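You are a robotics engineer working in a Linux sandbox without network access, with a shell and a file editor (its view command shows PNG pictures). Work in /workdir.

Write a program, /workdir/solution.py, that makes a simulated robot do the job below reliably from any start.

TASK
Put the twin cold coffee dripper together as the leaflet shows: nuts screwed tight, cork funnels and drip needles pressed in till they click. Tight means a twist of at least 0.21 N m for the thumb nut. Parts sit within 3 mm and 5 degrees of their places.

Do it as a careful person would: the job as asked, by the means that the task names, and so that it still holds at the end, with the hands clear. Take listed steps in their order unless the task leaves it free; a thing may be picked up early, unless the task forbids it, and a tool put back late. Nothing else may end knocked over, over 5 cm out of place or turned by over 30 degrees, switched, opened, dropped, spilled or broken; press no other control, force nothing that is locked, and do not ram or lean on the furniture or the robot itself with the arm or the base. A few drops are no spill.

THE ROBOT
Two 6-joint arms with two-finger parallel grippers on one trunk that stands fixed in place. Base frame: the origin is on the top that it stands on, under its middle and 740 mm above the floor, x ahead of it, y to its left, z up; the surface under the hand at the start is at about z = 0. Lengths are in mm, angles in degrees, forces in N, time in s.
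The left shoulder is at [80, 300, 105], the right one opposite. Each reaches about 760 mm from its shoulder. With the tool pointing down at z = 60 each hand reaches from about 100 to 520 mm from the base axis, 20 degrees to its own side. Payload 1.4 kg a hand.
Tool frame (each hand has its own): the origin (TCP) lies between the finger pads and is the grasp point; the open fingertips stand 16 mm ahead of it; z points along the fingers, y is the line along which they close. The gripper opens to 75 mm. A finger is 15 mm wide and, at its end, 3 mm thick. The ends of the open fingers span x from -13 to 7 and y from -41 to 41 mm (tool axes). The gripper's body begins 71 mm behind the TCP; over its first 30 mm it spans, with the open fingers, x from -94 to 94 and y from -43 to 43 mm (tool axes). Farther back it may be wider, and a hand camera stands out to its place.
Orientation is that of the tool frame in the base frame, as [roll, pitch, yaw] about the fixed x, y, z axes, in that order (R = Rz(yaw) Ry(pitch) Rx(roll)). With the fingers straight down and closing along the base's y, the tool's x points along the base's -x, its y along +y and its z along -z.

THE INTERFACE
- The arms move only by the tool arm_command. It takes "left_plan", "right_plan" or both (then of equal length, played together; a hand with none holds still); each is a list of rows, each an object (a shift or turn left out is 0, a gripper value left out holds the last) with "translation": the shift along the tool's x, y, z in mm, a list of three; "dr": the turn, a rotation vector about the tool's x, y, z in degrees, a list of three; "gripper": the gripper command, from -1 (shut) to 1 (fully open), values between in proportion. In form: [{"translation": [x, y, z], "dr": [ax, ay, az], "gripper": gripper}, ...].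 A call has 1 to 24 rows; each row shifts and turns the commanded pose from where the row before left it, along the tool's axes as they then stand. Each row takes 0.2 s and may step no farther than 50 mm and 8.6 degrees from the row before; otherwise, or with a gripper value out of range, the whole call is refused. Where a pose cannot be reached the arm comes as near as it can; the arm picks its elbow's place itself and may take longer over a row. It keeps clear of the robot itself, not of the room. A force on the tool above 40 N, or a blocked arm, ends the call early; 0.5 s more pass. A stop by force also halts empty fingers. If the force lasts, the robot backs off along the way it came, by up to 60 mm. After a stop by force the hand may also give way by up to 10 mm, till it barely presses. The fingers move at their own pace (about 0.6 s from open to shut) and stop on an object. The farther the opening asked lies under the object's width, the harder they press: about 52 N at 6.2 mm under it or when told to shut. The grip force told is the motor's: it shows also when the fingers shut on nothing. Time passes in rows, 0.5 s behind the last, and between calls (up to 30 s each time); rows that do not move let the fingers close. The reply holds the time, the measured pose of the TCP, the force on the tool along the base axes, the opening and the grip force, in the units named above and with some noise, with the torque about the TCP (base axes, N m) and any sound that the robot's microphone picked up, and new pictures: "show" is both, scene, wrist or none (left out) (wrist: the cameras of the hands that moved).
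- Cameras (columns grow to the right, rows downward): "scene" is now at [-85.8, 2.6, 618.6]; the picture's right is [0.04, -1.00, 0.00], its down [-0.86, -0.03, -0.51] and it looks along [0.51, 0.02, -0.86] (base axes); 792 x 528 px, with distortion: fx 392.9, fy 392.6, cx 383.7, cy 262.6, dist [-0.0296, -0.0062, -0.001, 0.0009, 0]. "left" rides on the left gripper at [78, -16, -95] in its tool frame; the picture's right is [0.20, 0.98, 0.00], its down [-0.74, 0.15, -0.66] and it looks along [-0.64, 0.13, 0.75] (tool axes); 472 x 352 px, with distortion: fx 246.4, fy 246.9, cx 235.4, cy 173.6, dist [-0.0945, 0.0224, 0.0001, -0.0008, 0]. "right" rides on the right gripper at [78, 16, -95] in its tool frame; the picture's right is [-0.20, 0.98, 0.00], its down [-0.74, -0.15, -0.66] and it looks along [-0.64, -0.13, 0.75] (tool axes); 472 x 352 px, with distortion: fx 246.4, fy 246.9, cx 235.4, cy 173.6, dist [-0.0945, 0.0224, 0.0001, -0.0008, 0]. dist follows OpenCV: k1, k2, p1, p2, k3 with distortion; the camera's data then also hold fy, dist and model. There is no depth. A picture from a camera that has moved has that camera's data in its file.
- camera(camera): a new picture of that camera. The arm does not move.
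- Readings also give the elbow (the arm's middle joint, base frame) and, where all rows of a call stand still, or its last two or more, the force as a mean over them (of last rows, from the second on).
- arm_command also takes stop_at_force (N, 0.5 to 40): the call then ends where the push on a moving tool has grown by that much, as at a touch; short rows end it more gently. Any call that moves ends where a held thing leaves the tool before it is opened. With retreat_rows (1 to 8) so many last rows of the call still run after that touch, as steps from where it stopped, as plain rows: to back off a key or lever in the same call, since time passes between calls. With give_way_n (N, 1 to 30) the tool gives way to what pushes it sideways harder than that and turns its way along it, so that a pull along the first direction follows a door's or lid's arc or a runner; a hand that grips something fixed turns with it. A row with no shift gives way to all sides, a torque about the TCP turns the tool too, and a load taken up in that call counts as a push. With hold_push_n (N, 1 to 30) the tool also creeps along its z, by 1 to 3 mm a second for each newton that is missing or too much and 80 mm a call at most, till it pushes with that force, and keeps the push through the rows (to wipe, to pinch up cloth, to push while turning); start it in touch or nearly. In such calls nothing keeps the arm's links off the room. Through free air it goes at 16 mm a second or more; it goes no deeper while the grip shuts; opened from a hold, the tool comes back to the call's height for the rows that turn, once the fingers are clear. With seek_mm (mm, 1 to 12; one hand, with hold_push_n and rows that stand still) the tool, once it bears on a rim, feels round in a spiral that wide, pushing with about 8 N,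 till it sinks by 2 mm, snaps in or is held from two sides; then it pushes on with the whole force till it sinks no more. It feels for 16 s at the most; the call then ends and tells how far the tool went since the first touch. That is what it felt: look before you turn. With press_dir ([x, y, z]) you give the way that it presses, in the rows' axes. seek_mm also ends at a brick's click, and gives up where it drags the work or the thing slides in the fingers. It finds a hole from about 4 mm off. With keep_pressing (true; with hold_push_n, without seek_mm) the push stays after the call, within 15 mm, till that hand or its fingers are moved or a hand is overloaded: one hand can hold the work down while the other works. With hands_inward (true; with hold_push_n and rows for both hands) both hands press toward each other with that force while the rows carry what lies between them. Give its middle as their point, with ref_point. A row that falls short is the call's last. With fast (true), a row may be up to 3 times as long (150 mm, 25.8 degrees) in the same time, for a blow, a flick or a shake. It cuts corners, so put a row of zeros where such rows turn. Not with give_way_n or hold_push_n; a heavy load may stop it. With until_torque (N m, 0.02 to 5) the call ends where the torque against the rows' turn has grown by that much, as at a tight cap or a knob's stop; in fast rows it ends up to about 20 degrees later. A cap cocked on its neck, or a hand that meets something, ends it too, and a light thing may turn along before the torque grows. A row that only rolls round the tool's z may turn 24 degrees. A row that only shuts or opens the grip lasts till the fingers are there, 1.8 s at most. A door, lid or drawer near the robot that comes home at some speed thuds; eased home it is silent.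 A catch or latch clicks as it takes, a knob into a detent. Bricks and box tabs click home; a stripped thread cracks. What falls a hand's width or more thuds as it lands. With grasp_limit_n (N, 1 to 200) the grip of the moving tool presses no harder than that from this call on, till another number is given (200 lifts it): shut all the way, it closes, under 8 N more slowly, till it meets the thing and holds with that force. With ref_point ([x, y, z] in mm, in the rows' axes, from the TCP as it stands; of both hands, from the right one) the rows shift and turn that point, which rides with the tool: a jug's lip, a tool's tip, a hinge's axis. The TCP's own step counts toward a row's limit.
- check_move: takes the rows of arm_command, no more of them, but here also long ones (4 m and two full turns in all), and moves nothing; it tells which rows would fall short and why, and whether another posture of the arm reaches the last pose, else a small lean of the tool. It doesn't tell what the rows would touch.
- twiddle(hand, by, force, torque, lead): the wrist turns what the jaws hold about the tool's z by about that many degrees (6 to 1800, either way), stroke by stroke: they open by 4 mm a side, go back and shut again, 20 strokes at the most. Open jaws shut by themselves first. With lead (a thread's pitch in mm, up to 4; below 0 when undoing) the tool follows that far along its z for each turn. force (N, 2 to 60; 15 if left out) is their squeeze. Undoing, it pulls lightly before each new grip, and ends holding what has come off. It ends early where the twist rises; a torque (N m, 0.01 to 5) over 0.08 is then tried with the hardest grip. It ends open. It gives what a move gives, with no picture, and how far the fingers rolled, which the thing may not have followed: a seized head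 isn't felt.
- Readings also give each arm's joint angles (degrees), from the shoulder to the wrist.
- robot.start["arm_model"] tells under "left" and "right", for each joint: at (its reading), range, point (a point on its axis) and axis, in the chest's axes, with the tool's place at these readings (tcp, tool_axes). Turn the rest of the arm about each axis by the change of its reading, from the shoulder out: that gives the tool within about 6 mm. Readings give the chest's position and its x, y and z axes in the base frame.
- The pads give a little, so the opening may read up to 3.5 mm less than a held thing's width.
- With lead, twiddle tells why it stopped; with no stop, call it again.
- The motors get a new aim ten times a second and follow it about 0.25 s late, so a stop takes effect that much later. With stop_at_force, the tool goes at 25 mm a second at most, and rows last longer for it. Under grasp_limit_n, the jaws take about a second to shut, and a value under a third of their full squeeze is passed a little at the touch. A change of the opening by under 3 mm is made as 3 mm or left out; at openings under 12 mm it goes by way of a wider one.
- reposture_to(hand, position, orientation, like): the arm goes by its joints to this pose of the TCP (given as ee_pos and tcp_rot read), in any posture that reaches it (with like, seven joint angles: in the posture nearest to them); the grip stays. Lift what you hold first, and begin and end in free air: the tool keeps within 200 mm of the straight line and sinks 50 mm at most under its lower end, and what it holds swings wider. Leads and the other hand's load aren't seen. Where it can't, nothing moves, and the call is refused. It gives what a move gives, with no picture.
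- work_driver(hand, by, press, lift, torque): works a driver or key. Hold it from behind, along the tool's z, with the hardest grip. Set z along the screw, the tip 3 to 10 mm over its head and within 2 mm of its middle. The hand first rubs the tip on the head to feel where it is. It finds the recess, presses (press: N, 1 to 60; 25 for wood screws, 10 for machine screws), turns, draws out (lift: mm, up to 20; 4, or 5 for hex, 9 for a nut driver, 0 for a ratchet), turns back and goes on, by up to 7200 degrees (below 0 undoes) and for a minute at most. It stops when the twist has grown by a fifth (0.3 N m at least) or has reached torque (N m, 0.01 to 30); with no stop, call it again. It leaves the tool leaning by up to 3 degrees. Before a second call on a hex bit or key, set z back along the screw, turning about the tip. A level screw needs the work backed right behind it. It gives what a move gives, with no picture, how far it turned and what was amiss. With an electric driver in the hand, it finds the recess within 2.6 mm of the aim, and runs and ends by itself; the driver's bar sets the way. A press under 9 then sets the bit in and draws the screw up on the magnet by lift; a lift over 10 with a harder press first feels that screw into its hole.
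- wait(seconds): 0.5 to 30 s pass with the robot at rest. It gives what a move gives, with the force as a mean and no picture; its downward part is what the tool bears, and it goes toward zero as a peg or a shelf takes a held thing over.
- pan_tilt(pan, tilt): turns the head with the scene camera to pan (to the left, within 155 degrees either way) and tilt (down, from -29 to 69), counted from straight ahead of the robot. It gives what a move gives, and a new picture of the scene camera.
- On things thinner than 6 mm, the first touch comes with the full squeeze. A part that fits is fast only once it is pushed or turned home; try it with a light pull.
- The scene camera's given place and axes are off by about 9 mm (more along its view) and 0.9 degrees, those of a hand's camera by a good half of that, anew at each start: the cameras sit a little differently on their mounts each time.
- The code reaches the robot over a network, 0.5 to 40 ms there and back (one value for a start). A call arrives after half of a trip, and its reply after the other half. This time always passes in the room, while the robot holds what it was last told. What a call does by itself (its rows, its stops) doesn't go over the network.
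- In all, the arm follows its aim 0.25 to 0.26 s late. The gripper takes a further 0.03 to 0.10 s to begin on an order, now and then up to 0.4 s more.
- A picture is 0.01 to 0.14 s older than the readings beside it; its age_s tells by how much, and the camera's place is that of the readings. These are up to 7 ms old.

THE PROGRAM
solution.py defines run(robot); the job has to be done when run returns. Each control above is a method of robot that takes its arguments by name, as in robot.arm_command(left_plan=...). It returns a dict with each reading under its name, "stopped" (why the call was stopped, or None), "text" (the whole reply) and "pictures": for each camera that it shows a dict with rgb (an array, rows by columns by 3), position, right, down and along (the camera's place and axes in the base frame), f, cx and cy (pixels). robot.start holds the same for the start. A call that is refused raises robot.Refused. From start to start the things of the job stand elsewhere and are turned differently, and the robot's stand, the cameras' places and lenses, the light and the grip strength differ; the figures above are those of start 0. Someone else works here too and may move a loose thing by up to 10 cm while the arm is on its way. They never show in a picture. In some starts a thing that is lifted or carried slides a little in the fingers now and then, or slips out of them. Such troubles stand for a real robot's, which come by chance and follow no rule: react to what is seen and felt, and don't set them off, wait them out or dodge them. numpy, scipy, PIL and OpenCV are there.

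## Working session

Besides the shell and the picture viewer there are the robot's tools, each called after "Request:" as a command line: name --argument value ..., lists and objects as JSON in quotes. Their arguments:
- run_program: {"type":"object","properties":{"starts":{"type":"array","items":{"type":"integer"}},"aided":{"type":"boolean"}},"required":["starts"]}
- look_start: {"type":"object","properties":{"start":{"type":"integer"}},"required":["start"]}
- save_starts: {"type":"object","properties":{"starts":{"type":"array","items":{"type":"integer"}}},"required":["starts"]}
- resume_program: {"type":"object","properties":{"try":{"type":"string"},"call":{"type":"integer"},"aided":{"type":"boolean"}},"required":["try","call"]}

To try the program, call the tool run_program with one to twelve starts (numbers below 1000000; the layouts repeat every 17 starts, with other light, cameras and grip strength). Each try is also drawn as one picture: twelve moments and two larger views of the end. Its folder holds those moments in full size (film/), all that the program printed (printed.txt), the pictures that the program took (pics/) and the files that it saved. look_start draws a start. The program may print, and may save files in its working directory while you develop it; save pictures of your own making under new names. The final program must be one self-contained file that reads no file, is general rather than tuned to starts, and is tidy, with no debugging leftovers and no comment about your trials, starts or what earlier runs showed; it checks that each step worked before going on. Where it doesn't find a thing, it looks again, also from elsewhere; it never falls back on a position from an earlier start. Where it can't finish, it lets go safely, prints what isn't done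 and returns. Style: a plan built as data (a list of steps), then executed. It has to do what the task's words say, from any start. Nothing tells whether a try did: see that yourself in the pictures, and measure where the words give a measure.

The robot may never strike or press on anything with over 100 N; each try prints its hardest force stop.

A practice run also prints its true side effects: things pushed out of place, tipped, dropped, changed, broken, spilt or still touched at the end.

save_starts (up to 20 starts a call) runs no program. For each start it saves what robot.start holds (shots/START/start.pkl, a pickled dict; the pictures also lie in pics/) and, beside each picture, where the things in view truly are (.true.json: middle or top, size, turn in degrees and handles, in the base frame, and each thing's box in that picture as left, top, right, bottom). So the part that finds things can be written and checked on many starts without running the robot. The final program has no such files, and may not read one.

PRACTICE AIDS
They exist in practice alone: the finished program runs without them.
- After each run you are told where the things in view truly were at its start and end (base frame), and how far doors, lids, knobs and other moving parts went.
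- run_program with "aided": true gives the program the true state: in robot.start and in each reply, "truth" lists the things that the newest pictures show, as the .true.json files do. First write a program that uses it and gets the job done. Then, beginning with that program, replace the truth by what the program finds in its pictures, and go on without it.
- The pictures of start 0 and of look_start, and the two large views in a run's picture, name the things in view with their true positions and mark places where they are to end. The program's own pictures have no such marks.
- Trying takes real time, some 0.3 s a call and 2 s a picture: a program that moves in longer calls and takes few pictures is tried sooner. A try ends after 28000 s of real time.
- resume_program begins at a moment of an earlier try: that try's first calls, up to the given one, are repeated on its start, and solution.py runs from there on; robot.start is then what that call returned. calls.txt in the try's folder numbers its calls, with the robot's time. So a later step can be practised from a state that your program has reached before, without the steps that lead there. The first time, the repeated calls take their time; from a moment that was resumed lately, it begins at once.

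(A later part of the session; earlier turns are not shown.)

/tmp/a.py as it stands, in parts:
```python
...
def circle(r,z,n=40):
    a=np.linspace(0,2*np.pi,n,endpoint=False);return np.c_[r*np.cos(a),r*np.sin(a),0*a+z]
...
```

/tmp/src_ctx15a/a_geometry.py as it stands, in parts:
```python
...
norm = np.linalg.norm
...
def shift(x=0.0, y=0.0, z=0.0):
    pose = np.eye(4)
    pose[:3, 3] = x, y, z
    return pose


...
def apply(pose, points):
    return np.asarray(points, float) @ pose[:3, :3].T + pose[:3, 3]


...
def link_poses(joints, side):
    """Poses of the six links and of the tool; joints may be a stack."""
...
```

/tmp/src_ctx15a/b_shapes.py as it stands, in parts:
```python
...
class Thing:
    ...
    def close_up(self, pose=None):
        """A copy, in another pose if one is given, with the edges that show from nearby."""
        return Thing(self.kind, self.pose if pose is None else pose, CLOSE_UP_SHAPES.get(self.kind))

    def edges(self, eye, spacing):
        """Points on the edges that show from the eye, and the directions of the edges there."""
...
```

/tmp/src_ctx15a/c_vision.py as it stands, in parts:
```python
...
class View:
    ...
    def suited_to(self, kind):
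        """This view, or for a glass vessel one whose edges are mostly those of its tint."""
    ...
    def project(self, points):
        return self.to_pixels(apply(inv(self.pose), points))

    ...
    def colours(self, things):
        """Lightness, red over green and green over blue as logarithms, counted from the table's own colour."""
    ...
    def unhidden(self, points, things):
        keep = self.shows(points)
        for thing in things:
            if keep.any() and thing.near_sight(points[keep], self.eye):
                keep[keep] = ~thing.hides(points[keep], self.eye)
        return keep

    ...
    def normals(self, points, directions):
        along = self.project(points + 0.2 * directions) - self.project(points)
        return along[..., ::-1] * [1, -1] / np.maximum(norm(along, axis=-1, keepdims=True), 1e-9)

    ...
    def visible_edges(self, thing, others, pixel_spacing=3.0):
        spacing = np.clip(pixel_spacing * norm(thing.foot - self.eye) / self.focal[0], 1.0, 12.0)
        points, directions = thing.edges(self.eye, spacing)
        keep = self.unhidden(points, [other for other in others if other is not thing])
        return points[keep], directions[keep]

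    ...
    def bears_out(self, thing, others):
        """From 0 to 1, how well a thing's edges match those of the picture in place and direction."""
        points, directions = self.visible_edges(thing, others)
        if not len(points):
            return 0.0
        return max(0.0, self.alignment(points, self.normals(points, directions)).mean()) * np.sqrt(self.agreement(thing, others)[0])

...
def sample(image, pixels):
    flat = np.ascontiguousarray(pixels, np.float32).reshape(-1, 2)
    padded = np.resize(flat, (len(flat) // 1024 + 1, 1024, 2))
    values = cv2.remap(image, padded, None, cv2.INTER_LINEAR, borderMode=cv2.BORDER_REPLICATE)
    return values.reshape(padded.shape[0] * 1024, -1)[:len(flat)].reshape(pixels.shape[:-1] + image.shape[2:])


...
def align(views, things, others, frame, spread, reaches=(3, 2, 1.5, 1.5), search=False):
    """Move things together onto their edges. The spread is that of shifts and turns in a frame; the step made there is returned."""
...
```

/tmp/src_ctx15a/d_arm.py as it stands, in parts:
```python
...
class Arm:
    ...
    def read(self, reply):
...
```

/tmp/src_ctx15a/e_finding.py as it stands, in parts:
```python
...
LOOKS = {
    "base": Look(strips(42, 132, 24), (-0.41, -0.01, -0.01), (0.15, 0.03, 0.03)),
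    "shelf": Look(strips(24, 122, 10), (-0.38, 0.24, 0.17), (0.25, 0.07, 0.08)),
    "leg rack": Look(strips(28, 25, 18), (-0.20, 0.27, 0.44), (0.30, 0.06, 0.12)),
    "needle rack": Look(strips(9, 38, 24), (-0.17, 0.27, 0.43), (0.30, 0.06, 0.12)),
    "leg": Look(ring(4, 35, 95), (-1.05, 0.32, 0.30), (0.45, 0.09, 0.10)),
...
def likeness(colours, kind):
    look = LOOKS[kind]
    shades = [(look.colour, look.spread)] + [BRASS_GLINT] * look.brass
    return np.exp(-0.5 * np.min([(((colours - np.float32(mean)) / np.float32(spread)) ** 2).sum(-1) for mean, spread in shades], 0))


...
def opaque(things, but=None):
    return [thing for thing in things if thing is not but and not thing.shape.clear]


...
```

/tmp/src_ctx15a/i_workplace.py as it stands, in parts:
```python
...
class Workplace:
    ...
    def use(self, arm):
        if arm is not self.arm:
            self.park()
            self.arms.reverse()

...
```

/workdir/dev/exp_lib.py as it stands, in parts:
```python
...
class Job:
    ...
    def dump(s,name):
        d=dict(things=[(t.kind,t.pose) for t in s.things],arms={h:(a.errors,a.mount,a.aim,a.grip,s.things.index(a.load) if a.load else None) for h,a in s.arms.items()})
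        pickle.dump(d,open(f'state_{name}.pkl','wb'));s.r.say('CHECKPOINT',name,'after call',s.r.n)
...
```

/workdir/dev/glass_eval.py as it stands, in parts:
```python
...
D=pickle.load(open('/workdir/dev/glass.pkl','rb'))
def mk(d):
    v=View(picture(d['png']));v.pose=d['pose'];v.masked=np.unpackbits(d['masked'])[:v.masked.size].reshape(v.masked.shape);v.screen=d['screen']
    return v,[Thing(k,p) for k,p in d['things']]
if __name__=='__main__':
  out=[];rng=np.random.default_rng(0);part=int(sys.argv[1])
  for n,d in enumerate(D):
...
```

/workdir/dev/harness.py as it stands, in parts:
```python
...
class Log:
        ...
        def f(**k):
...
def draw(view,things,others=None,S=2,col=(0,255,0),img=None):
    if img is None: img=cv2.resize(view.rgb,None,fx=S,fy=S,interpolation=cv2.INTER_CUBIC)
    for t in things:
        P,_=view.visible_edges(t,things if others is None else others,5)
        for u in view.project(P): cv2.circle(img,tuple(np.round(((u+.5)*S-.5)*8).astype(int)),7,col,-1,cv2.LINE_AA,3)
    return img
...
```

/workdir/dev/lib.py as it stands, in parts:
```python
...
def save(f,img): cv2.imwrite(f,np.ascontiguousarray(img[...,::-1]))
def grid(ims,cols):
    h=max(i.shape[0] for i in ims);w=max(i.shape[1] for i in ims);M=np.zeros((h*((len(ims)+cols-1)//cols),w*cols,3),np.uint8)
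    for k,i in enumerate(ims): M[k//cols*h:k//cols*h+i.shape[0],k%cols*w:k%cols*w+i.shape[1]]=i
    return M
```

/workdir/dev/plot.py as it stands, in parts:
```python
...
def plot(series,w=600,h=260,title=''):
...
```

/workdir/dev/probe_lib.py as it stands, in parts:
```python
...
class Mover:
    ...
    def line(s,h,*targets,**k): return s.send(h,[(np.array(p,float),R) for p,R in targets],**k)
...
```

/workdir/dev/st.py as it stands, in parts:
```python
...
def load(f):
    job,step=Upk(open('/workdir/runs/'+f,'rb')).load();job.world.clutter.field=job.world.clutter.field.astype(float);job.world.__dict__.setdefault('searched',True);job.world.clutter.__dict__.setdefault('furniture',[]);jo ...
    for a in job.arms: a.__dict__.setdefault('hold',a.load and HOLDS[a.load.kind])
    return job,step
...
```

```bash
cd /workdir; cat > dev/glass_feat.py <<'E'
exec(open('/workdir/dev/glass_eval.py').read().split("if __name__=='__main__':\n  out=[];rng")[0])
C=sorted(sum([pickle.load(open(f'/workdir/dev/glass_c{k}.pkl','rb')) for k in (0,1)],[]),key=lambda c:c[0])
def outline(v,t,others):
    P,Dr=v.visible_edges(t,others);
    if len(P)<8: return None
    px=v.project(P);n=v.normals(P,Dr);hull=cv2.convexHull(np.float32(v.project(t.edges(v.eye,2)[0])))
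    keep=np.array([cv2.pointPolygonTest(hull,(float(a),float(b)),True)<1.0 for a,b in px])
    n=n*np.sign(((px-v.project(t.middle))*n).sum(1))[:,None]
    return px[keep],n[keep]
F=[];last=None
for n,tag,pose,c,idx,mv in C:
    if n!=last:
        v,things=mk(D[n]);last=n;sv=v.suited_to('flask');col=v.colours(things);tint=likeness(col,'flask')
        lv=20*np.sqrt(v.rgb.astype(np.float32)+8);lb=cv2.GaussianBlur(lv,(0,0),1.2)
    t=Thing('flask',pose);others=opaque([o for k,o in enumerate(things) if k!=idx])
    o=outline(v,t,others)
    if o is None or len(o[0])<6: continue
    px,nn=o;s=np.clip(0.12*27*v.focal[0]/norm(t.middle-v.eye),2,3.5)
    d=np.mean([sample(lb,px-k*s*nn)-sample(lb,px+k*s*nn) for k in (1,1.8)],0)
    probes=apply(t.pose,LOOKS['flask'].probes);sh=v.unhidden(probes,others)
    cu=t.close_up();align([sv],[cu],others,shift(*t.middle),[1.5,1.5,1.5,0,0,0],(2,1.5))
    F.append(dict(n=n,tag=tag,c=c,d=d,mv=mv,b=sv.bears_out(t,others),b2=sv.bears_out(cu,others),col=sample(tint,v.project(probes[sh])).mean(),scene=D[n]['tag']=='scene',pose=pose,light=v.rgb.mean()))
pickle.dump(F,open('/workdir/dev/glass_f.pkl','wb'))
E
export OMP_NUM_THREADS=1 OPENBLAS_NUM_THREADS=1; time python3 dev/glass_feat.py; cat > /tmp/gf.py <<'E'
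import pickle,numpy as np
np.set_printoptions(precision=2,suppress=True,linewidth=200)
F=pickle.load(open('/workdir/dev/glass_f.pkl','rb'))
def rep(name,f):
    for sc in (True,False):
        p=np.array([f(x) for x in F if x['scene']==sc and x['tag']=='pos']);n=np.array([f(x) for x in F if x['scene']==sc and x['tag']=='neg']);r=np.array([f(x) for x in F if x['scene']==sc and x['tag']=='rnd'])
        print(f'{name:14s}','scene' if sc else 'hand ',len(p),'pos',np.percentile(p,[2,5,10,25,50]),len(n),'neg',np.percentile(n,[50,90,99,100]),len(r),'rnd',np.percentile(r,[50,90,99,100]))
W=np.array([-.5,1,-.5])
rep('old',lambda x:x['c']);rep('b',lambda x:x['b']);rep('b2',lambda x:x['b2'])
print('mean d',np.mean([np.median(x['d'],0) for x in F if x['tag']=='pos'],0))
for s in (1,2): rep(f'tanh{s}',lambda x:np.tanh(x['d']@W/s).mean())
rep('median',lambda x:np.median(x['d']@W))
rep('gr',lambda x:np.tanh(x['d']@[-1,1,0]/2).mean())
E
python3 /tmp/gf.py
```

```text
old            scene 204 pos [0.18 0.28 0.34 0.38 0.43] 51 neg [0.05 0.11 0.2  0.22] 229 rnd [0.04 0.09 0.15 0.19]
old            hand  329 pos [0.01 0.04 0.14 0.24 0.31] 311 neg [0.03 0.15 0.39 0.46] 873 rnd [0.04 0.1  0.15 0.46]
b              scene 204 pos [0.23 0.31 0.37 0.41 0.45] 51 neg [0.07 0.15 0.27 0.29] 229 rnd [0.06 0.15 0.26 0.3 ]
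b              hand  329 pos [0.   0.01 0.1  0.18 0.29] 311 neg [0.04 0.18 0.42 0.58] 873 rnd [0.04 0.13 0.25 0.58]
b2             scene 204 pos [0.19 0.23 0.28 0.32 0.36] 51 neg [0.06 0.12 0.2  0.2 ] 229 rnd [0.04 0.1  0.18 0.21]
b2             hand  329 pos [0.01 0.01 0.08 0.14 0.2 ] 311 neg [0.03 0.11 0.29 0.33] 873 rnd [0.02 0.09 0.16 0.3 ]
mean d [-12.43 -10.17 -11.49]
tanh1          scene 204 pos [0.74 0.79 0.84 0.9  0.93] 51 neg [0.14 0.35 0.5  0.53] 229 rnd [0.02 0.33 0.54 0.63]
tanh1          hand  329 pos [-0.1   0.05  0.26  0.76  0.89] 311 neg [0.13 0.48 0.93 0.97] 873 rnd [0.01 0.3  0.59 0.92]
tanh2          scene 204 pos [0.57 0.6  0.63 0.69 0.73] 51 neg [0.09 0.24 0.38 0.4 ] 229 rnd [0.01 0.26 0.5  0.61]
tanh2          hand  329 pos [-0.09 -0.02  0.15  0.57  0.68] 311 neg [0.1  0.39 0.73 0.79] 873 rnd [0.01 0.24 0.53 0.69]
median         scene 204 pos [1.45 1.53 1.66 1.85 2.05] 51 neg [0.19 0.48 1.03 1.19] 229 rnd [0.02 0.4  2.01 6.36]
median         hand  329 pos [-0.07  0.14  0.81  1.61  1.83] 311 neg [ 0.12  0.83  2.17 11.02] 873 rnd [0.01 0.34 1.81 3.38]
gr             scene 204 pos [0.47 0.53 0.64 0.74 0.81] 51 neg [0.07 0.36 0.43 0.48] 229 rnd [0.01 0.25 0.54 1.  ]
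gr             hand  329 pos [-0.06  0.15  0.42  0.62  0.73] 311 neg [0.16 0.46 0.76 0.91] 873 rnd [0.01 0.29 0.51 0.76]
real	1m17.655s
user	1m16.351s
sys	0m1.148s
```

```bash
cd /workdir; cat > /tmp/gv.py <<'E'
exec(open('/workdir/dev/glass_eval.py').read().split("if __name__=='__main__':\n  out=[];rng")[0])
F=pickle.load(open('/workdir/dev/glass_f.pkl','rb'));W=np.array([-.5,1,-.5])
for x in F: x['t']=np.tanh(x['d']@W).mean()
def crop(x):
    v,th=mk(D[x['n']]);t=Thing('flask',x['pose']);rgb=np.clip(v.rgb*(130/max(40,np.percentile(v.rgb,70))),0,255).astype(np.uint8);v.rgb=rgb
    img=draw(v,[t],[],S=1,img=rgb.copy()) if 0 else rgb.copy()
    for u in v.project(v.visible_edges(t,[],9)[0]): img[int(round(u[1])),int(round(u[0]))]=(255,0,0)
    c=v.project(t.middle);r=max(45,1.1*60*v.focal[0]/norm(t.middle-v.eye))
    im=cv2.warpAffine(img,np.float32([[85/r,0,85-c[0]*85/r],[0,85/r,85-c[1]*85/r]]),(170,170))
    cv2.putText(im,f"{D[x['n']]['run'][1:3]}/{D[x['n']]['run'][9:]} {D[x['n']]['tag'][1:8]}",(2,11),0,.4,(255,255,0));cv2.putText(im,f"{x['c']:.2f} t{x['t']:.2f} m{x['mv']:.0f}",(2,165),0,.42,(255,255,0));return im
P=sorted([x for x in F if x['tag']=='pos' and (x['c']<0.17 or x['t']<0.6)],key=lambda x:x['t'])
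N=sorted([x for x in F if x['tag']!='pos' and (x['t']>0.6 or x['c']>0.17)],key=lambda x:-x['t']*x['c'])
print(len(P),len(N));save('/tmp/p.jpg',grid([crop(x) for x in P[:63]],9));save('/tmp/n.jpg',grid([crop(x) for x in N[:45]],9))
E
python3 /tmp/gv.py
```

```text
63 50
```

View /tmp/p.jpg

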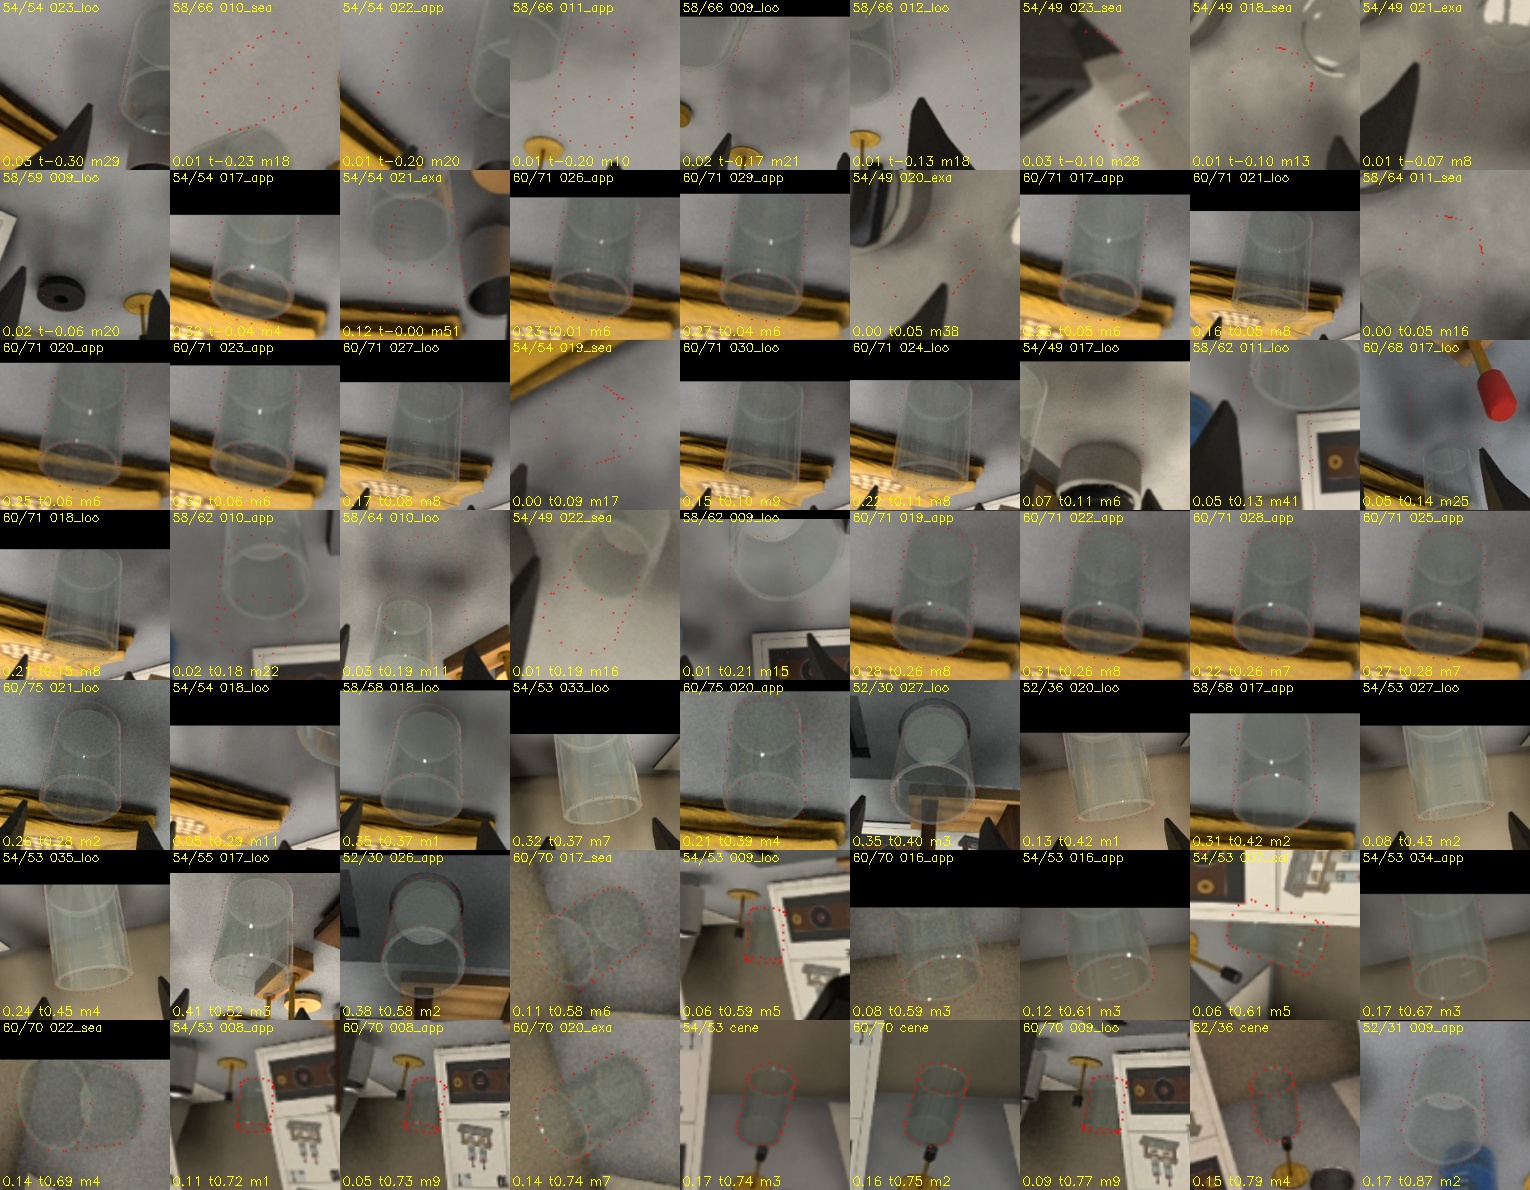

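View /tmp/n.jpg

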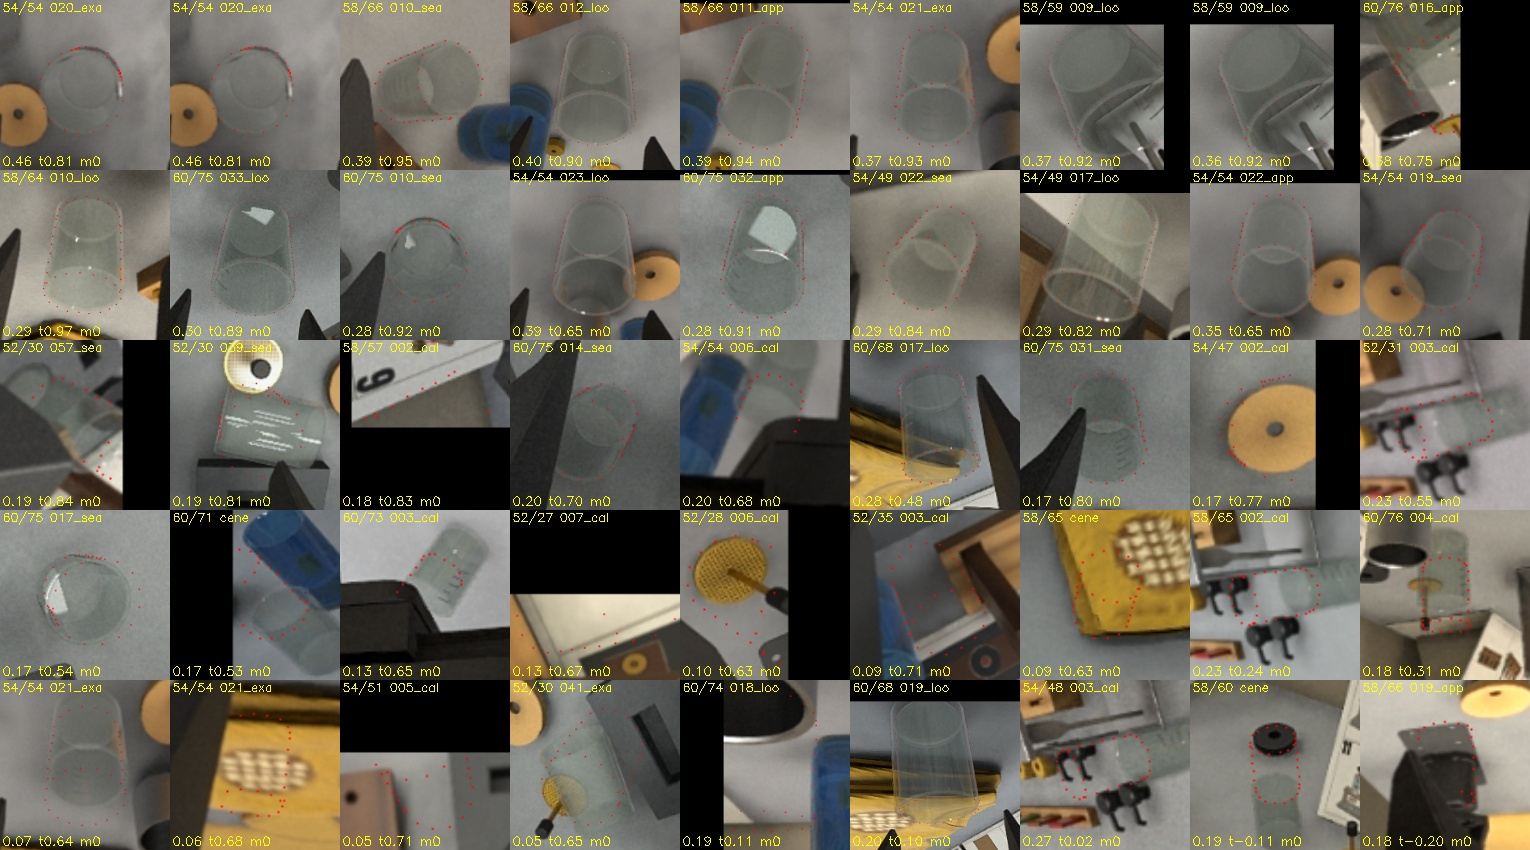

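```bash
cd /workdir; grep -v "^  #" runs/060_start71/log.txt | awk '/STEP fit the right flask/,/STEP fit the left cork/' | grep "take\|review flask\|pinpoint\|truth\|gripped" | head -40; grep "truth flask" runs/060_start71/log.txt | head -2; cat runs/060_start71/log.txt | grep "thing flask\|errors"
```

```text
take flask [306.17 -46.86   0.  ] left 51.71 38.0 -80.0 to [360.56 232.71  19.  ] 0.0
review flask [306.17 -46.86   0.  ] [ 2.2  -5.35  0.  ] 0.28
review flask [308.37 -52.21   0.  ] [-5.   12.96  0.  ] 0.21
take flask [303.37 -39.25   0.  ] left 52.24 30.0 -90.0 to [360.56 232.71  19.  ] 0.0
review flask [303.37 -39.25   0.  ] [  3.58 -12.11   0.  ] 0.19
take flask [306.96 -51.36   0.  ] left 51.16 38.0 -90.0 to [360.56 232.71  19.  ] 0.0
review flask [306.96 -51.36   0.  ] [ 2.63 -0.52  0.  ] 0.26
review flask [309.59 -51.88   0.  ] [-5.32 14.35  0.  ] 0.17
take flask [304.27 -37.54   0.  ] left 52.74 30.0 -90.0 to [360.56 232.71  19.  ] 0.0
review flask [304.27 -37.54   0.  ] [  2.24 -12.04   0.  ] 0.26
take flask [306.51 -49.58   0.  ] left 51.55 38.0 -80.0 to [360.56 232.71  19.  ] 0.0
review flask [306.51 -49.58   0.  ] [ 1.57 -1.91  0.  ] 0.31
review flask [308.07 -51.49   0.  ] [-5.14 12.74  0.  ] 0.22
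take flask [302.93 -38.75   0.  ] left 52.39 30.0 -90.0 to [360.56 232.71  19.  ] 0.0
review flask [302.93 -38.75   0.  ] [  4.19 -14.4    0.  ] 0.24
take flask [307.13 -53.15   0.  ] left 51.17 38.0 -90.0 to [360.56 232.71  19.  ] 0.0
review flask [307.13 -53.15   0.  ] [0.91 0.58 0.  ] 0.25
review flask [308.03 -52.57   0.  ] [-3.83 14.27  0.  ] 0.17
take flask [304.2  -38.31   0.  ] left 52.51 30.0 -90.0 to [360.56 232.71  19.  ] 0.0
review flask [304.2  -38.31   0.  ] [  1.24 -13.94   0.  ] 0.22
take flask [305.44 -52.25   0.  ] left 51.18 38.0 -90.0 to [360.56 232.71  19.  ] 0.0
review flask [305.44 -52.25   0.  ] [3.47 0.23 0.  ] 0.28
review flask [308.91 -52.02   0.  ] [-5.23 13.61  0.  ] 0.16
pinpoint [-2.53  4.32 -0.41]
   truth flask [314.0, -58.0, 36.0] [0.0, 72.0] tilt 0 yaw 2.0 | believed-true [-7.62 10.31] -0.4 tilt 0.0
gripped 53.6 [-0.25 -0.38  0.14  0.21  0.23  0.06]
   truth flask [312.0, 1.0, 130.0] [93.0, 168.0] tilt 3 yaw 2.0 | believed-true [-6.88 12.84] 2.0 tilt 2.3
   truth flask [307.0, 230.0, 145.0] [108.0, 181.0] tilt 1 yaw 81.0 | believed-true [-9.97 13.22] -0.7 tilt 1.4
   truth flask [367.0, 220.0, 72.0] [36.0, 108.0] tilt 0 yaw 82.0 | believed-true [-9.83 13.84] -1.6 tilt 0.9
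   truth flask [370.0, 221.0, 55.0] [19.0, 91.0] tilt 0 yaw 82.0 | believed-true [-9.44 11.71] -0.0 tilt 0.0
   truth flask [464.0, 511.0, 36.0] [0.0, 72.0] tilt 0 yaw -108.0 | believed-true [-13.31  12.4 ] -1.2 tilt 0.0
   truth flask [444.0, 500.0, 143.0] [106.0, 179.0] tilt 1 yaw -108.0 | believed-true [-11.22  13.2 ] -0.2 tilt 0.5
   thing flask [454.36 525.09   0.  ] 0.0
   thing flask [306.17 -46.86   0.  ] 0.0
   errors left [ 0.32  0.02  0.14  2.54 -1.04  0.51  2.91  6.09 -1.31 -0.51 -0.32  0.21 -0.03  0.    0.04 -0.04  0.02 -0.66 -0.29]
   errors right [  0.    -0.03  -0.14  -2.76  -1.11   1.76 -17.92   7.3    1.83  -0.3   -0.23   0.     0.01  -0.01  -0.1    0.11   0.11   0.4   -1.16]
```

```bash
cd /workdir; cat > dev/glass_feat.py <<'E'
exec(open('/workdir/dev/glass_eval.py').read().split("if __name__=='__main__':\n  out=[];rng")[0])
C=sorted(sum([pickle.load(open(f'/workdir/dev/glass_c{k}.pkl','rb')) for k in (0,1)],[]),key=lambda c:c[0])
F=[];last=None;moved={r:'lost flask' in open(f'/workdir/runs/{r}/log.txt').read() and r!='060_start70' for r in {d['run'] for d in D}}
for n,tag,pose,c,idx,mv in C:
    if moved[D[n]['run']] or D[n]['run'] in('060_start75','060_start76') and tag!='pos': continue
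    if n!=last:
        v,things=mk(D[n]);last=n;sv=v.suited_to('flask');col=v.colours(things);tint=likeness(col,'flask')
    t=Thing('flask',pose);others=opaque([o for k,o in enumerate(things) if k!=idx])
    P,Dr=sv.visible_edges(t,others)
    if len(P)<8: continue
    px=v.project(P);nn=v.normals(P,Dr);nn=nn*np.sign(((px-v.project(t.middle))*nn).sum(1))[:,None]
    steps=np.arange(-4,4.1,1.);G=np.dstack([g[...,0] for g in sv.gradient])
    prof=-(sample(G,px[:,None]+nn[:,None]*steps[:,None])*nn[:,None]).sum(-1)/8
    hull=cv2.convexHull(np.float32(v.project(t.edges(v.eye,2)[0])));out=np.array([cv2.pointPolygonTest(hull,(float(a),float(b)),True)<1.0 for a,b in px])
    total=len(t.edges(v.eye,np.clip(3*norm(t.foot-v.eye)/v.focal[0],1,12))[0])
    probes=apply(t.pose,LOOKS['flask'].probes);sh=v.unhidden(probes,others)
    F.append(dict(n=n,tag=tag,c=c,prof=prof,out=out,total=total,mv=mv,b=sv.bears_out(t,others),col=sample(tint,v.project(probes[sh])).mean() if sh.any() else 0,scene=D[n]['tag']=='scene',pose=pose,run=D[n]['run'],name=D[n]['tag']))
pickle.dump(F,open('/workdir/dev/glass_f.pkl','wb'))
E
export OMP_NUM_THREADS=1 OPENBLAS_NUM_THREADS=1; time python3 dev/glass_feat.py; cat > /tmp/gf.py <<'E'
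import pickle,numpy as np
np.set_printoptions(precision=2,suppress=True,linewidth=200)
F=pickle.load(open('/workdir/dev/glass_f.pkl','rb'))
def rep(name,f):
    for sc in (True,False):
        p=np.array([f(x) for x in F if x['scene']==sc and x['tag']=='pos']);n=np.array([f(x) for x in F if x['scene']==sc and x['tag']=='neg']);r=np.array([f(x) for x in F if x['scene']==sc and x['tag']=='rnd'])
        print(f'{name:14s}','scene' if sc else 'hand ',len(p),'pos',np.percentile(p,[0,2,5,10,25,50]),len(n),'neg',np.percentile(n,[50,90,99,100]),len(r),'rnd',np.percentile(r,[50,90,99,100]))
rep('old',lambda x:x['c'])
def T(x,w=3,out=False,s=1.):
    d=x['prof'][:,4-w:5+w].sum(1);d=d[x['out']] if out else d
    return np.tanh(d/s).sum()/max(len(d),0.7*x['total']*(0.8 if out else 1))
if __name__=='__main__':
  for w in (1,2,3,4): rep(f'w{w}',lambda x:T(x,w))
  rep('w3 out',lambda x:T(x,3,True))
  for k in (0.3,0.45):
    rep(f'sum{k}',lambda x:x['c']+k*max(T(x,3)-0.25,0))
  rep('sum lin',lambda x:x['c']+0.25*T(x,3))
  for x in F:
    if x['tag']=='pos' and x['c']<0.2: print(x['run'],x['name'],round(x['c'],2),round(T(x),2),round(x['mv']),end=' | ')
E
python3 /tmp/gf.py
```

```text
old            scene 155 pos [0.15 0.19 0.28 0.34 0.38 0.43] 36 neg [0.06 0.13 0.21 0.22] 168 rnd [0.04 0.09 0.15 0.15]
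old            hand  227 pos [0.05 0.13 0.17 0.21 0.26 0.32] 161 neg [0.03 0.08 0.23 0.27] 547 rnd [0.04 0.1  0.15 0.19]
w1             scene 155 pos [0.46 0.48 0.56 0.6  0.65 0.68] 36 neg [0.1  0.26 0.36 0.38] 168 rnd [0.02 0.23 0.41 0.63]
w1             hand  227 pos [-0.12  0.05  0.16  0.32  0.46  0.56] 161 neg [0.05 0.18 0.33 0.34] 547 rnd [0.   0.21 0.34 0.46]
w2             scene 155 pos [0.52 0.57 0.66 0.71 0.76 0.78] 36 neg [0.13 0.28 0.43 0.45] 168 rnd [0.02 0.27 0.47 0.65]
w2             hand  227 pos [-0.12  0.09  0.22  0.44  0.59  0.7 ] 161 neg [0.05 0.2  0.37 0.39] 547 rnd [0.   0.23 0.4  0.59]
w3             scene 155 pos [0.55 0.6  0.69 0.73 0.79 0.81] 36 neg [0.14 0.3  0.45 0.45] 168 rnd [0.02 0.29 0.49 0.63]
w3             hand  227 pos [-0.1   0.09  0.27  0.52  0.67  0.76] 161 neg [0.06 0.21 0.38 0.42] 547 rnd [0.01 0.26 0.42 0.78]
w4             scene 155 pos [0.56 0.61 0.7  0.72 0.8  0.83] 36 neg [0.14 0.3  0.43 0.43] 168 rnd [0.03 0.32 0.51 0.6 ]
w4             hand  227 pos [-0.11  0.08  0.32  0.56  0.72  0.79] 161 neg [0.06 0.23 0.4  0.44] 547 rnd [0.01 0.28 0.46 0.9 ]
w3 out         scene 155 pos [0.67 0.75 0.79 0.85 0.93 0.96] 36 neg [0.13 0.33 0.5  0.52] 168 rnd [0.03 0.35 0.56 0.57]
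w3 out         hand  227 pos [-0.02  0.09  0.26  0.57  0.78  0.87] 161 neg [0.08 0.31 0.47 0.57] 547 rnd [0.01 0.29 0.46 0.74]
sum0.3         scene 155 pos [0.26 0.29 0.46 0.51 0.56 0.6 ] 36 neg [0.06 0.15 0.23 0.23] 168 rnd [0.04 0.1  0.19 0.27]
sum0.3         hand  227 pos [0.13 0.17 0.24 0.3  0.39 0.47] 161 neg [0.03 0.09 0.25 0.28] 547 rnd [0.04 0.1  0.18 0.32]
sum0.45        scene 155 pos [0.31 0.34 0.53 0.59 0.64 0.69] 36 neg [0.06 0.15 0.25 0.26] 168 rnd [0.04 0.11 0.22 0.32]
sum0.45        hand  227 pos [0.14 0.19 0.26 0.34 0.45 0.56] 161 neg [0.03 0.09 0.25 0.3 ] 547 rnd [0.04 0.11 0.2  0.4 ]
sum lin        scene 155 pos [0.31 0.34 0.49 0.54 0.59 0.64] 36 neg [0.08 0.17 0.28 0.29] 168 rnd [0.04 0.14 0.24 0.31]
sum lin        hand  227 pos [0.13 0.2  0.28 0.34 0.43 0.51] 161 neg [0.04 0.12 0.28 0.33] 547 rnd [0.04 0.13 0.22 0.36]
052_start31 v009_approach.jpg 0.17 0.67 2 | 052_start31 v010_look.jpg 0.17 0.56 3 | 052_start32 v017_approach.jpg 0.17 0.72 7 | 052_start34 v008_approach.jpg 0.17 0.67 5 | 052_start36 scene 0.17 0.61 8 | 052_start36 scene 0.15 0.63 4 | 052_start36 v020_look.jpg 0.13 0.28 1 | 054_start50 v008_approach.jpg 0.17 0.68 7 | 054_start56 v034_look.jpg 0.18 0.77 8 | 060_start70 scene 0.16 0.58 2 | 060_start70 scene 0.19 0.57 1 | 060_start70 v008_approach.jpg 0.05 0.62 9 | 060_start70 v009_look.jpg 0.09 0.77 9 | 060_start70 v016_approach.jpg 0.08 0.47 3 | 060_start70 v017_search.jpg 0.11 0.58 6 | 060_start70 v020_examine.jpg 0.14 0.68 7 | 060_start70 v022_search.jpg 0.14 0.55 4 | 060_start71 v021_look.jpg 0.16 -0.1 8 | 060_start71 v027_look.jpg 0.17 -0.07 8 | 060_start71 v030_look.jpg 0.15 -0.1 9 | 
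real	0m45.903s
user	0m44.829s
sys	0m0.983s
```

```bash
cd /workdir; grep "thing nut\|errors\|thing base\|truth nut" runs/060_start67/log.txt | head; awk '/STEP fit the right nut/,/END/' runs/060_start67/log.txt | grep -v "pic v" | cut -c1-250 | head -36; for r in runs/0[45]*_start{16,33,50}; do echo $r; grep "take nut" $r/log.txt; done
```

```text
   thing base [368.43 268.07  -0.  ] -0.2
   thing nut [145.76 266.77   0.  ] 0.0
   thing nut [411.1  548.56   0.  ] 0.0
   errors left [-0.15  0.36  0.21  2.33 -0.95  2.33 10.96 -4.83 -1.13 -0.18 -0.82 -0.09 -0.01  0.01  0.06 -0.16  0.42 -0.29 -0.04]
   errors right [-0.34 -0.12 -0.08  3.54 -0.24 -1.04 12.01 -2.31  0.1  -0.24 -0.02 -0.21 -0.   -0.    0.09  0.15 -0.46  0.43  1.88]
   truth nut [411.0, 550.0, 8.0] [0.0, 16.0] tilt 0 yaw -92.0 | believed-true [-1.11 -1.86] -2.3 tilt 0.0
   truth nut [380.0, 536.0, 100.0] [92.0, 109.0] tilt 2 yaw -92.0 | believed-true [-1.83 -0.71] -1.0 tilt 1.8
   truth nut [361.0, 380.0, 194.0] [186.0, 202.0] tilt 0 yaw -93.0 | believed-true [-0.74 -1.54] -0.9 tilt 0.3
   truth nut [368.0, 382.0, 174.0] [166.0, 182.0] tilt 0 yaw -93.0 | believed-true [-1.07 -0.97] -1.7 tilt 0.1
   truth nut [370.0, 385.0, 150.0] [142.0, 158.0] tilt 0 yaw -93.0 | believed-true [-1.08 -1.93] -0.0 tilt 0.0
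STEP fit the right nut state_211.pkl sim 461.7 real 696
route 1 [135.  20.  55.  75.   0.   0.]
  #212 arm_command left t=467.6 real=5.5 rows=22 F=[-0.2, -0.7, 0.0] w=46.2 
take nut [145.08 266.35   0.  ] right 31.31 38.0 130.0 to [460. -40.   0.] 0.0
route 3 [ 71.09  49.15  36.24  68.06 -32.07 -52.09]
  #213 arm_command right t=473.1 real=4.1 rows=24 F=[-5.3, 0.7, -5.1] w=45.8 
  #214 arm_command right t=478.5 real=4.4 rows=24 F=[-3.1, -7.5, -1.6] w=45.8 
review nut [145.08 266.35   0.  ] [-4.18  4.65 -0.  ] 0.72
  #215 arm_command right t=480.7 real=3.1 rows=8 F=[3.3, 7.0, 2.1] w=45.8 
review nut [140.9  271.01   0.  ] [ 1.37 -1.7   0.  ] 0.6
pinpoint [-1.42  2.25 -1.54]
   truth nut [370.0, 385.0, 144.0] [136.0, 152.0] tilt 0 yaw -128.0 | believed-true [-229.15 -113.45] -137.5 tilt 0.0
  #216 arm_command right t=482.0 real=1.2 rows=3 F=[2.0, 7.7, 1.1] w=45.8 {'right hand out of reach, approached as far as the arm can': "row 3 (row 3: the arm would meet the robot's body; short by 6.0 mm and 0.0 degrees)"}
TROUBLE fit the right nut the right arm fell short
  #217 reposture_to right t=482.7 real=0.7 rows=0 F=[-0.4, -1.6, -0.4] w=45.8 
  #218 arm_command right t=484.3 real=1.2 rows=4 F=[0.0, -2.2, -0.6] w=61.9 
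  #219 arm_command right t=484.9 real=1.2 rows=9 F=[-0.1, 0.0, -0.3] w=61.9 {'stopped': "stopped in row 1 (right hand): the arm was blocked (arm near the robot's body); the commanded pose is now the measured one", 'stops so far': 1, 'stopped in row 1
TROUBLE fit the right nut the right arm was stopped in row 1 (right hand): the arm was blocked (arm near the robot's body); the commanded pose is now the measured one
  #220 reposture_to right t=485.6 real=1.0 rows=0 F=[-0.6, -0.5, -0.4] w=61.9 {'stops so far': 1}
  #221 arm_command right t=487.1 real=1.2 rows=4 F=[-0.6, -0.3, -1.0] w=74.9 {'stops so far': 1}
STEP fit the right nut state_221.pkl sim 487.1 real 721
take nut [142.27 269.31   0.  ] right 32.29 38.0 120.0 to [460. -40.   0.] 0.0
route 2 [ 73.24  38.92  55.05  53.13 -26.91 -39.42]
  #222 arm_command right t=490.7 real=3.5 rows=8 F=[-1.0, -3.7, -0.4] w=45.8 {'stops so far': 1}
review nut [142.27 269.31   0.  ] [1.36 1.1  0.  ] 0.82
  #223 arm_command right t=493.0 real=2.9 rows=8 F=[-1.7, -5.9, -1.6] w=45.8 {'stops so far': 1}
review nut [143.63 270.4    0.  ] [-2.92  0.51  0.  ] 0.55
pinpoint [ 0.81 -0.74  0.54]
   truth nut [370.0, 385.0, 144.0] [136.0, 152.0] tilt 0 yaw -128.0 | believed-true [-228.49 -114.83] -135.5 tilt 0.0
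  #224 arm_command right t=493.9 real=0.9 rows=3 F=[0.0, 0.6, 1.1] w=45.8 {'right hand out of reach, approached as far as the arm can': "row 1 (row 1: the arm would meet the robot's body; short by 4.0 mm and 0.0 degrees)", 'stops so far': 1}
TROUBLE fit the right nut the right arm fell short
  #225 reposture_to right t=494.6 real=0.8 rows=0 F=[1.4, 5.5, 0.8] w=45.8 {'stops so far': 1}
  #226 arm_command right t=496.1 real=1.1 rows=4 F=[-0.5, 1.4, -0.1] w=61.9 {'stops so far': 1}
  #227 arm_command right t=498.0 real=2.2 rows=7 F=[1.3, 4.1, 0.6] w=61.9 {'stops so far': 1}
STEP fit the right nut state_227.pkl sim 498.0 real 734
take nut [140.7  270.91   0.  ] right 31.19 46.0 110.0 to [460. -40.   0.] 0.0
runs/043_start16
take nut [408.25 552.44  -0.  ] left 52.87 22.0 -0.0
take nut [146.02 269.83  -0.  ] right 39.25 39.0 140.0
take nut [140.15 278.83  -0.  ] right 37.78 39.0 130.0
take nut [166.82 185.23  -0.  ] right 50.12 39.0 80.0
runs/052_start33
take nut [406.62 557.1   -0.  ] left 51.44 22.0 -0.0 to [369.07 388.84 142.  ] 0.0
take nut [146.21 270.98  -0.  ] left 36.0 20.0 20.0 to [220. 600.   0.] 0.0
take nut [220.07 600.83  -0.  ] left 55.06 22.0 60.04 to [369.24 158.84 142.  ] 0.0
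runs/054_start50
take nut [425.83 547.7    0.  ] left 51.31 22.0 -0.0 to [385.95 379.56 142.  ] 0.0
take nut [161.08 265.18   0.  ] left 35.28 20.0 20.0 to [260. 560.   0.] 0.0
take nut [260.21 560.7    0.  ] left 54.96 22.0 59.15 to [382.53 149.59 142.  ] 0.0
```

```bash
cd /workdir; cat > /tmp/g4.py <<'E'
exec(open('/workdir/dev/guard_data.py').read().split("if __name__")[0])
import matplotlib; matplotlib.use('Agg'); import matplotlib.pyplot as plt
T=link_poses(J,-1)[-1];ib=np.flatnonzero(BAD)
ln=norm(T[ib,:3,3]-T[ib-1,:3,3],axis=1);print(np.c_[ln,SH[ib]][::12].T)
def tips(i):
    return np.array([apply(T[i],[-1.5,s*(OP[i]/2+1.5),14]) for s in(1,-1)])
fig,ax=plt.subplots(1,3,figsize=(18,9))
last=np.r_[N[1:]!=N[:-1],True]
for i in np.flatnonzero(last):
    P=tips(i);cy=300 if P[0,1]>0 else -300
    if abs(abs(P[0,1])-300)>230: continue
    Q=(P-[60,cy,0]);Q[:,1]*=np.sign(cy)*1
    d=np.hypot(np.maximum(abs(Q[:,0])-36,0),np.maximum(abs(Q[:,1])-100,0));q=Q[d.argmin()]
    c='r' if BAD[i] else 'g';mk='o' if cy>0 else 'x'
    ax[0].plot(q[0],abs(q[1]),mk,c=c,ms=4)
    if abs(q[1])<100: ax[1].plot(q[0],q[2],mk,c=c,ms=4)
    if abs(q[0])<40: ax[2].plot(abs(q[1]),q[2],mk,c=c,ms=4)
for a in ax: a.set_aspect('equal');a.grid()
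plt.tight_layout();plt.savefig('/tmp/g.png',dpi=75)
E
python3 /tmp/g4.py
```

```text
Traceback (most recent call last):
  File "/tmp/g4.py", line 2, in <module>
    import matplotlib; matplotlib.use('Agg'); import matplotlib.pyplot as plt
    ^^^^^^^^^^^^^^^^^
ModuleNotFoundError: No module named 'matplotlib'
```

```bash
cd /workdir; cat > /tmp/g5.py <<'E'
exec(open('/workdir/dev/guard_data.py').read().split("if __name__")[0])
T=link_poses(J,-1)[-1];ib=np.flatnonzero(BAD)
ln=norm(T[ib,:3,3]-T[ib-1,:3,3],axis=1);print(np.c_[ln,SH[ib]][::12].T)
last=np.r_[N[1:]!=N[:-1],True]
def tips(i): return np.array([apply(T[i],[-1.5,s*(OP[i]/2+1.5),14]) for s in(1,-1)])
img=np.full((760,1500,3),255,np.uint8)
def dot(x,y,i,cy): cv2.circle(img,(int(x),int(y)),3,(0,0,255) if BAD[i] else (0,160,0),-1 if cy>0 else 1)
for k in range(0,160,10):
    cv2.line(img,(20+4*k,0),(20+4*k,740),(220,220,220));cv2.line(img,(20,740-4*k),(660,740-4*k),(220,220,220));cv2.line(img,(760+4*k,0),(760+4*k,740),(220,220,220))
    for o in (20,760): cv2.putText(img,str(k),(o+4*k-8,756),0,.35,(0,0,0))
    cv2.putText(img,str(k),(0,740-4*k),0,.35,(0,0,0));cv2.line(img,(760,740-4*k),(1400,740-4*k),(220,220,220))
for i in np.flatnonzero(last):
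    P=tips(i);cy=300 if P[0,1]>0 else -300
    Q=(P-[60,cy,0]);d=np.hypot(np.maximum(abs(Q[:,0])-36,0),np.maximum(abs(Q[:,1])-100,0));q=Q[d.argmin()]
    if d.min()>60: continue
    dot(20+4*q[0],740-4*abs(q[1]),i,cy)
    if abs(q[1])<105: dot(760+4*q[0],740-4*q[2],i,cy)
cv2.imwrite('/tmp/g.png',img)
E
python3 /tmp/g5.py
```

```text
[[18.2 20.4  8.3 16.8 18.1  8.3 23.6  8.3  8.3 16.1 15.7  8.3 15.7 15.7 17.  15.7  8.3  8.3 20.   8.3  8.3 20.2  8.3 20.3]
 [ 9.  10.   4.  10.  18.   7.  10.   8.   7.   3.  16.   7.  16.  15.  15.  16.   8.   7.  10.   5.   4.  12.   7.  18. ]]
```

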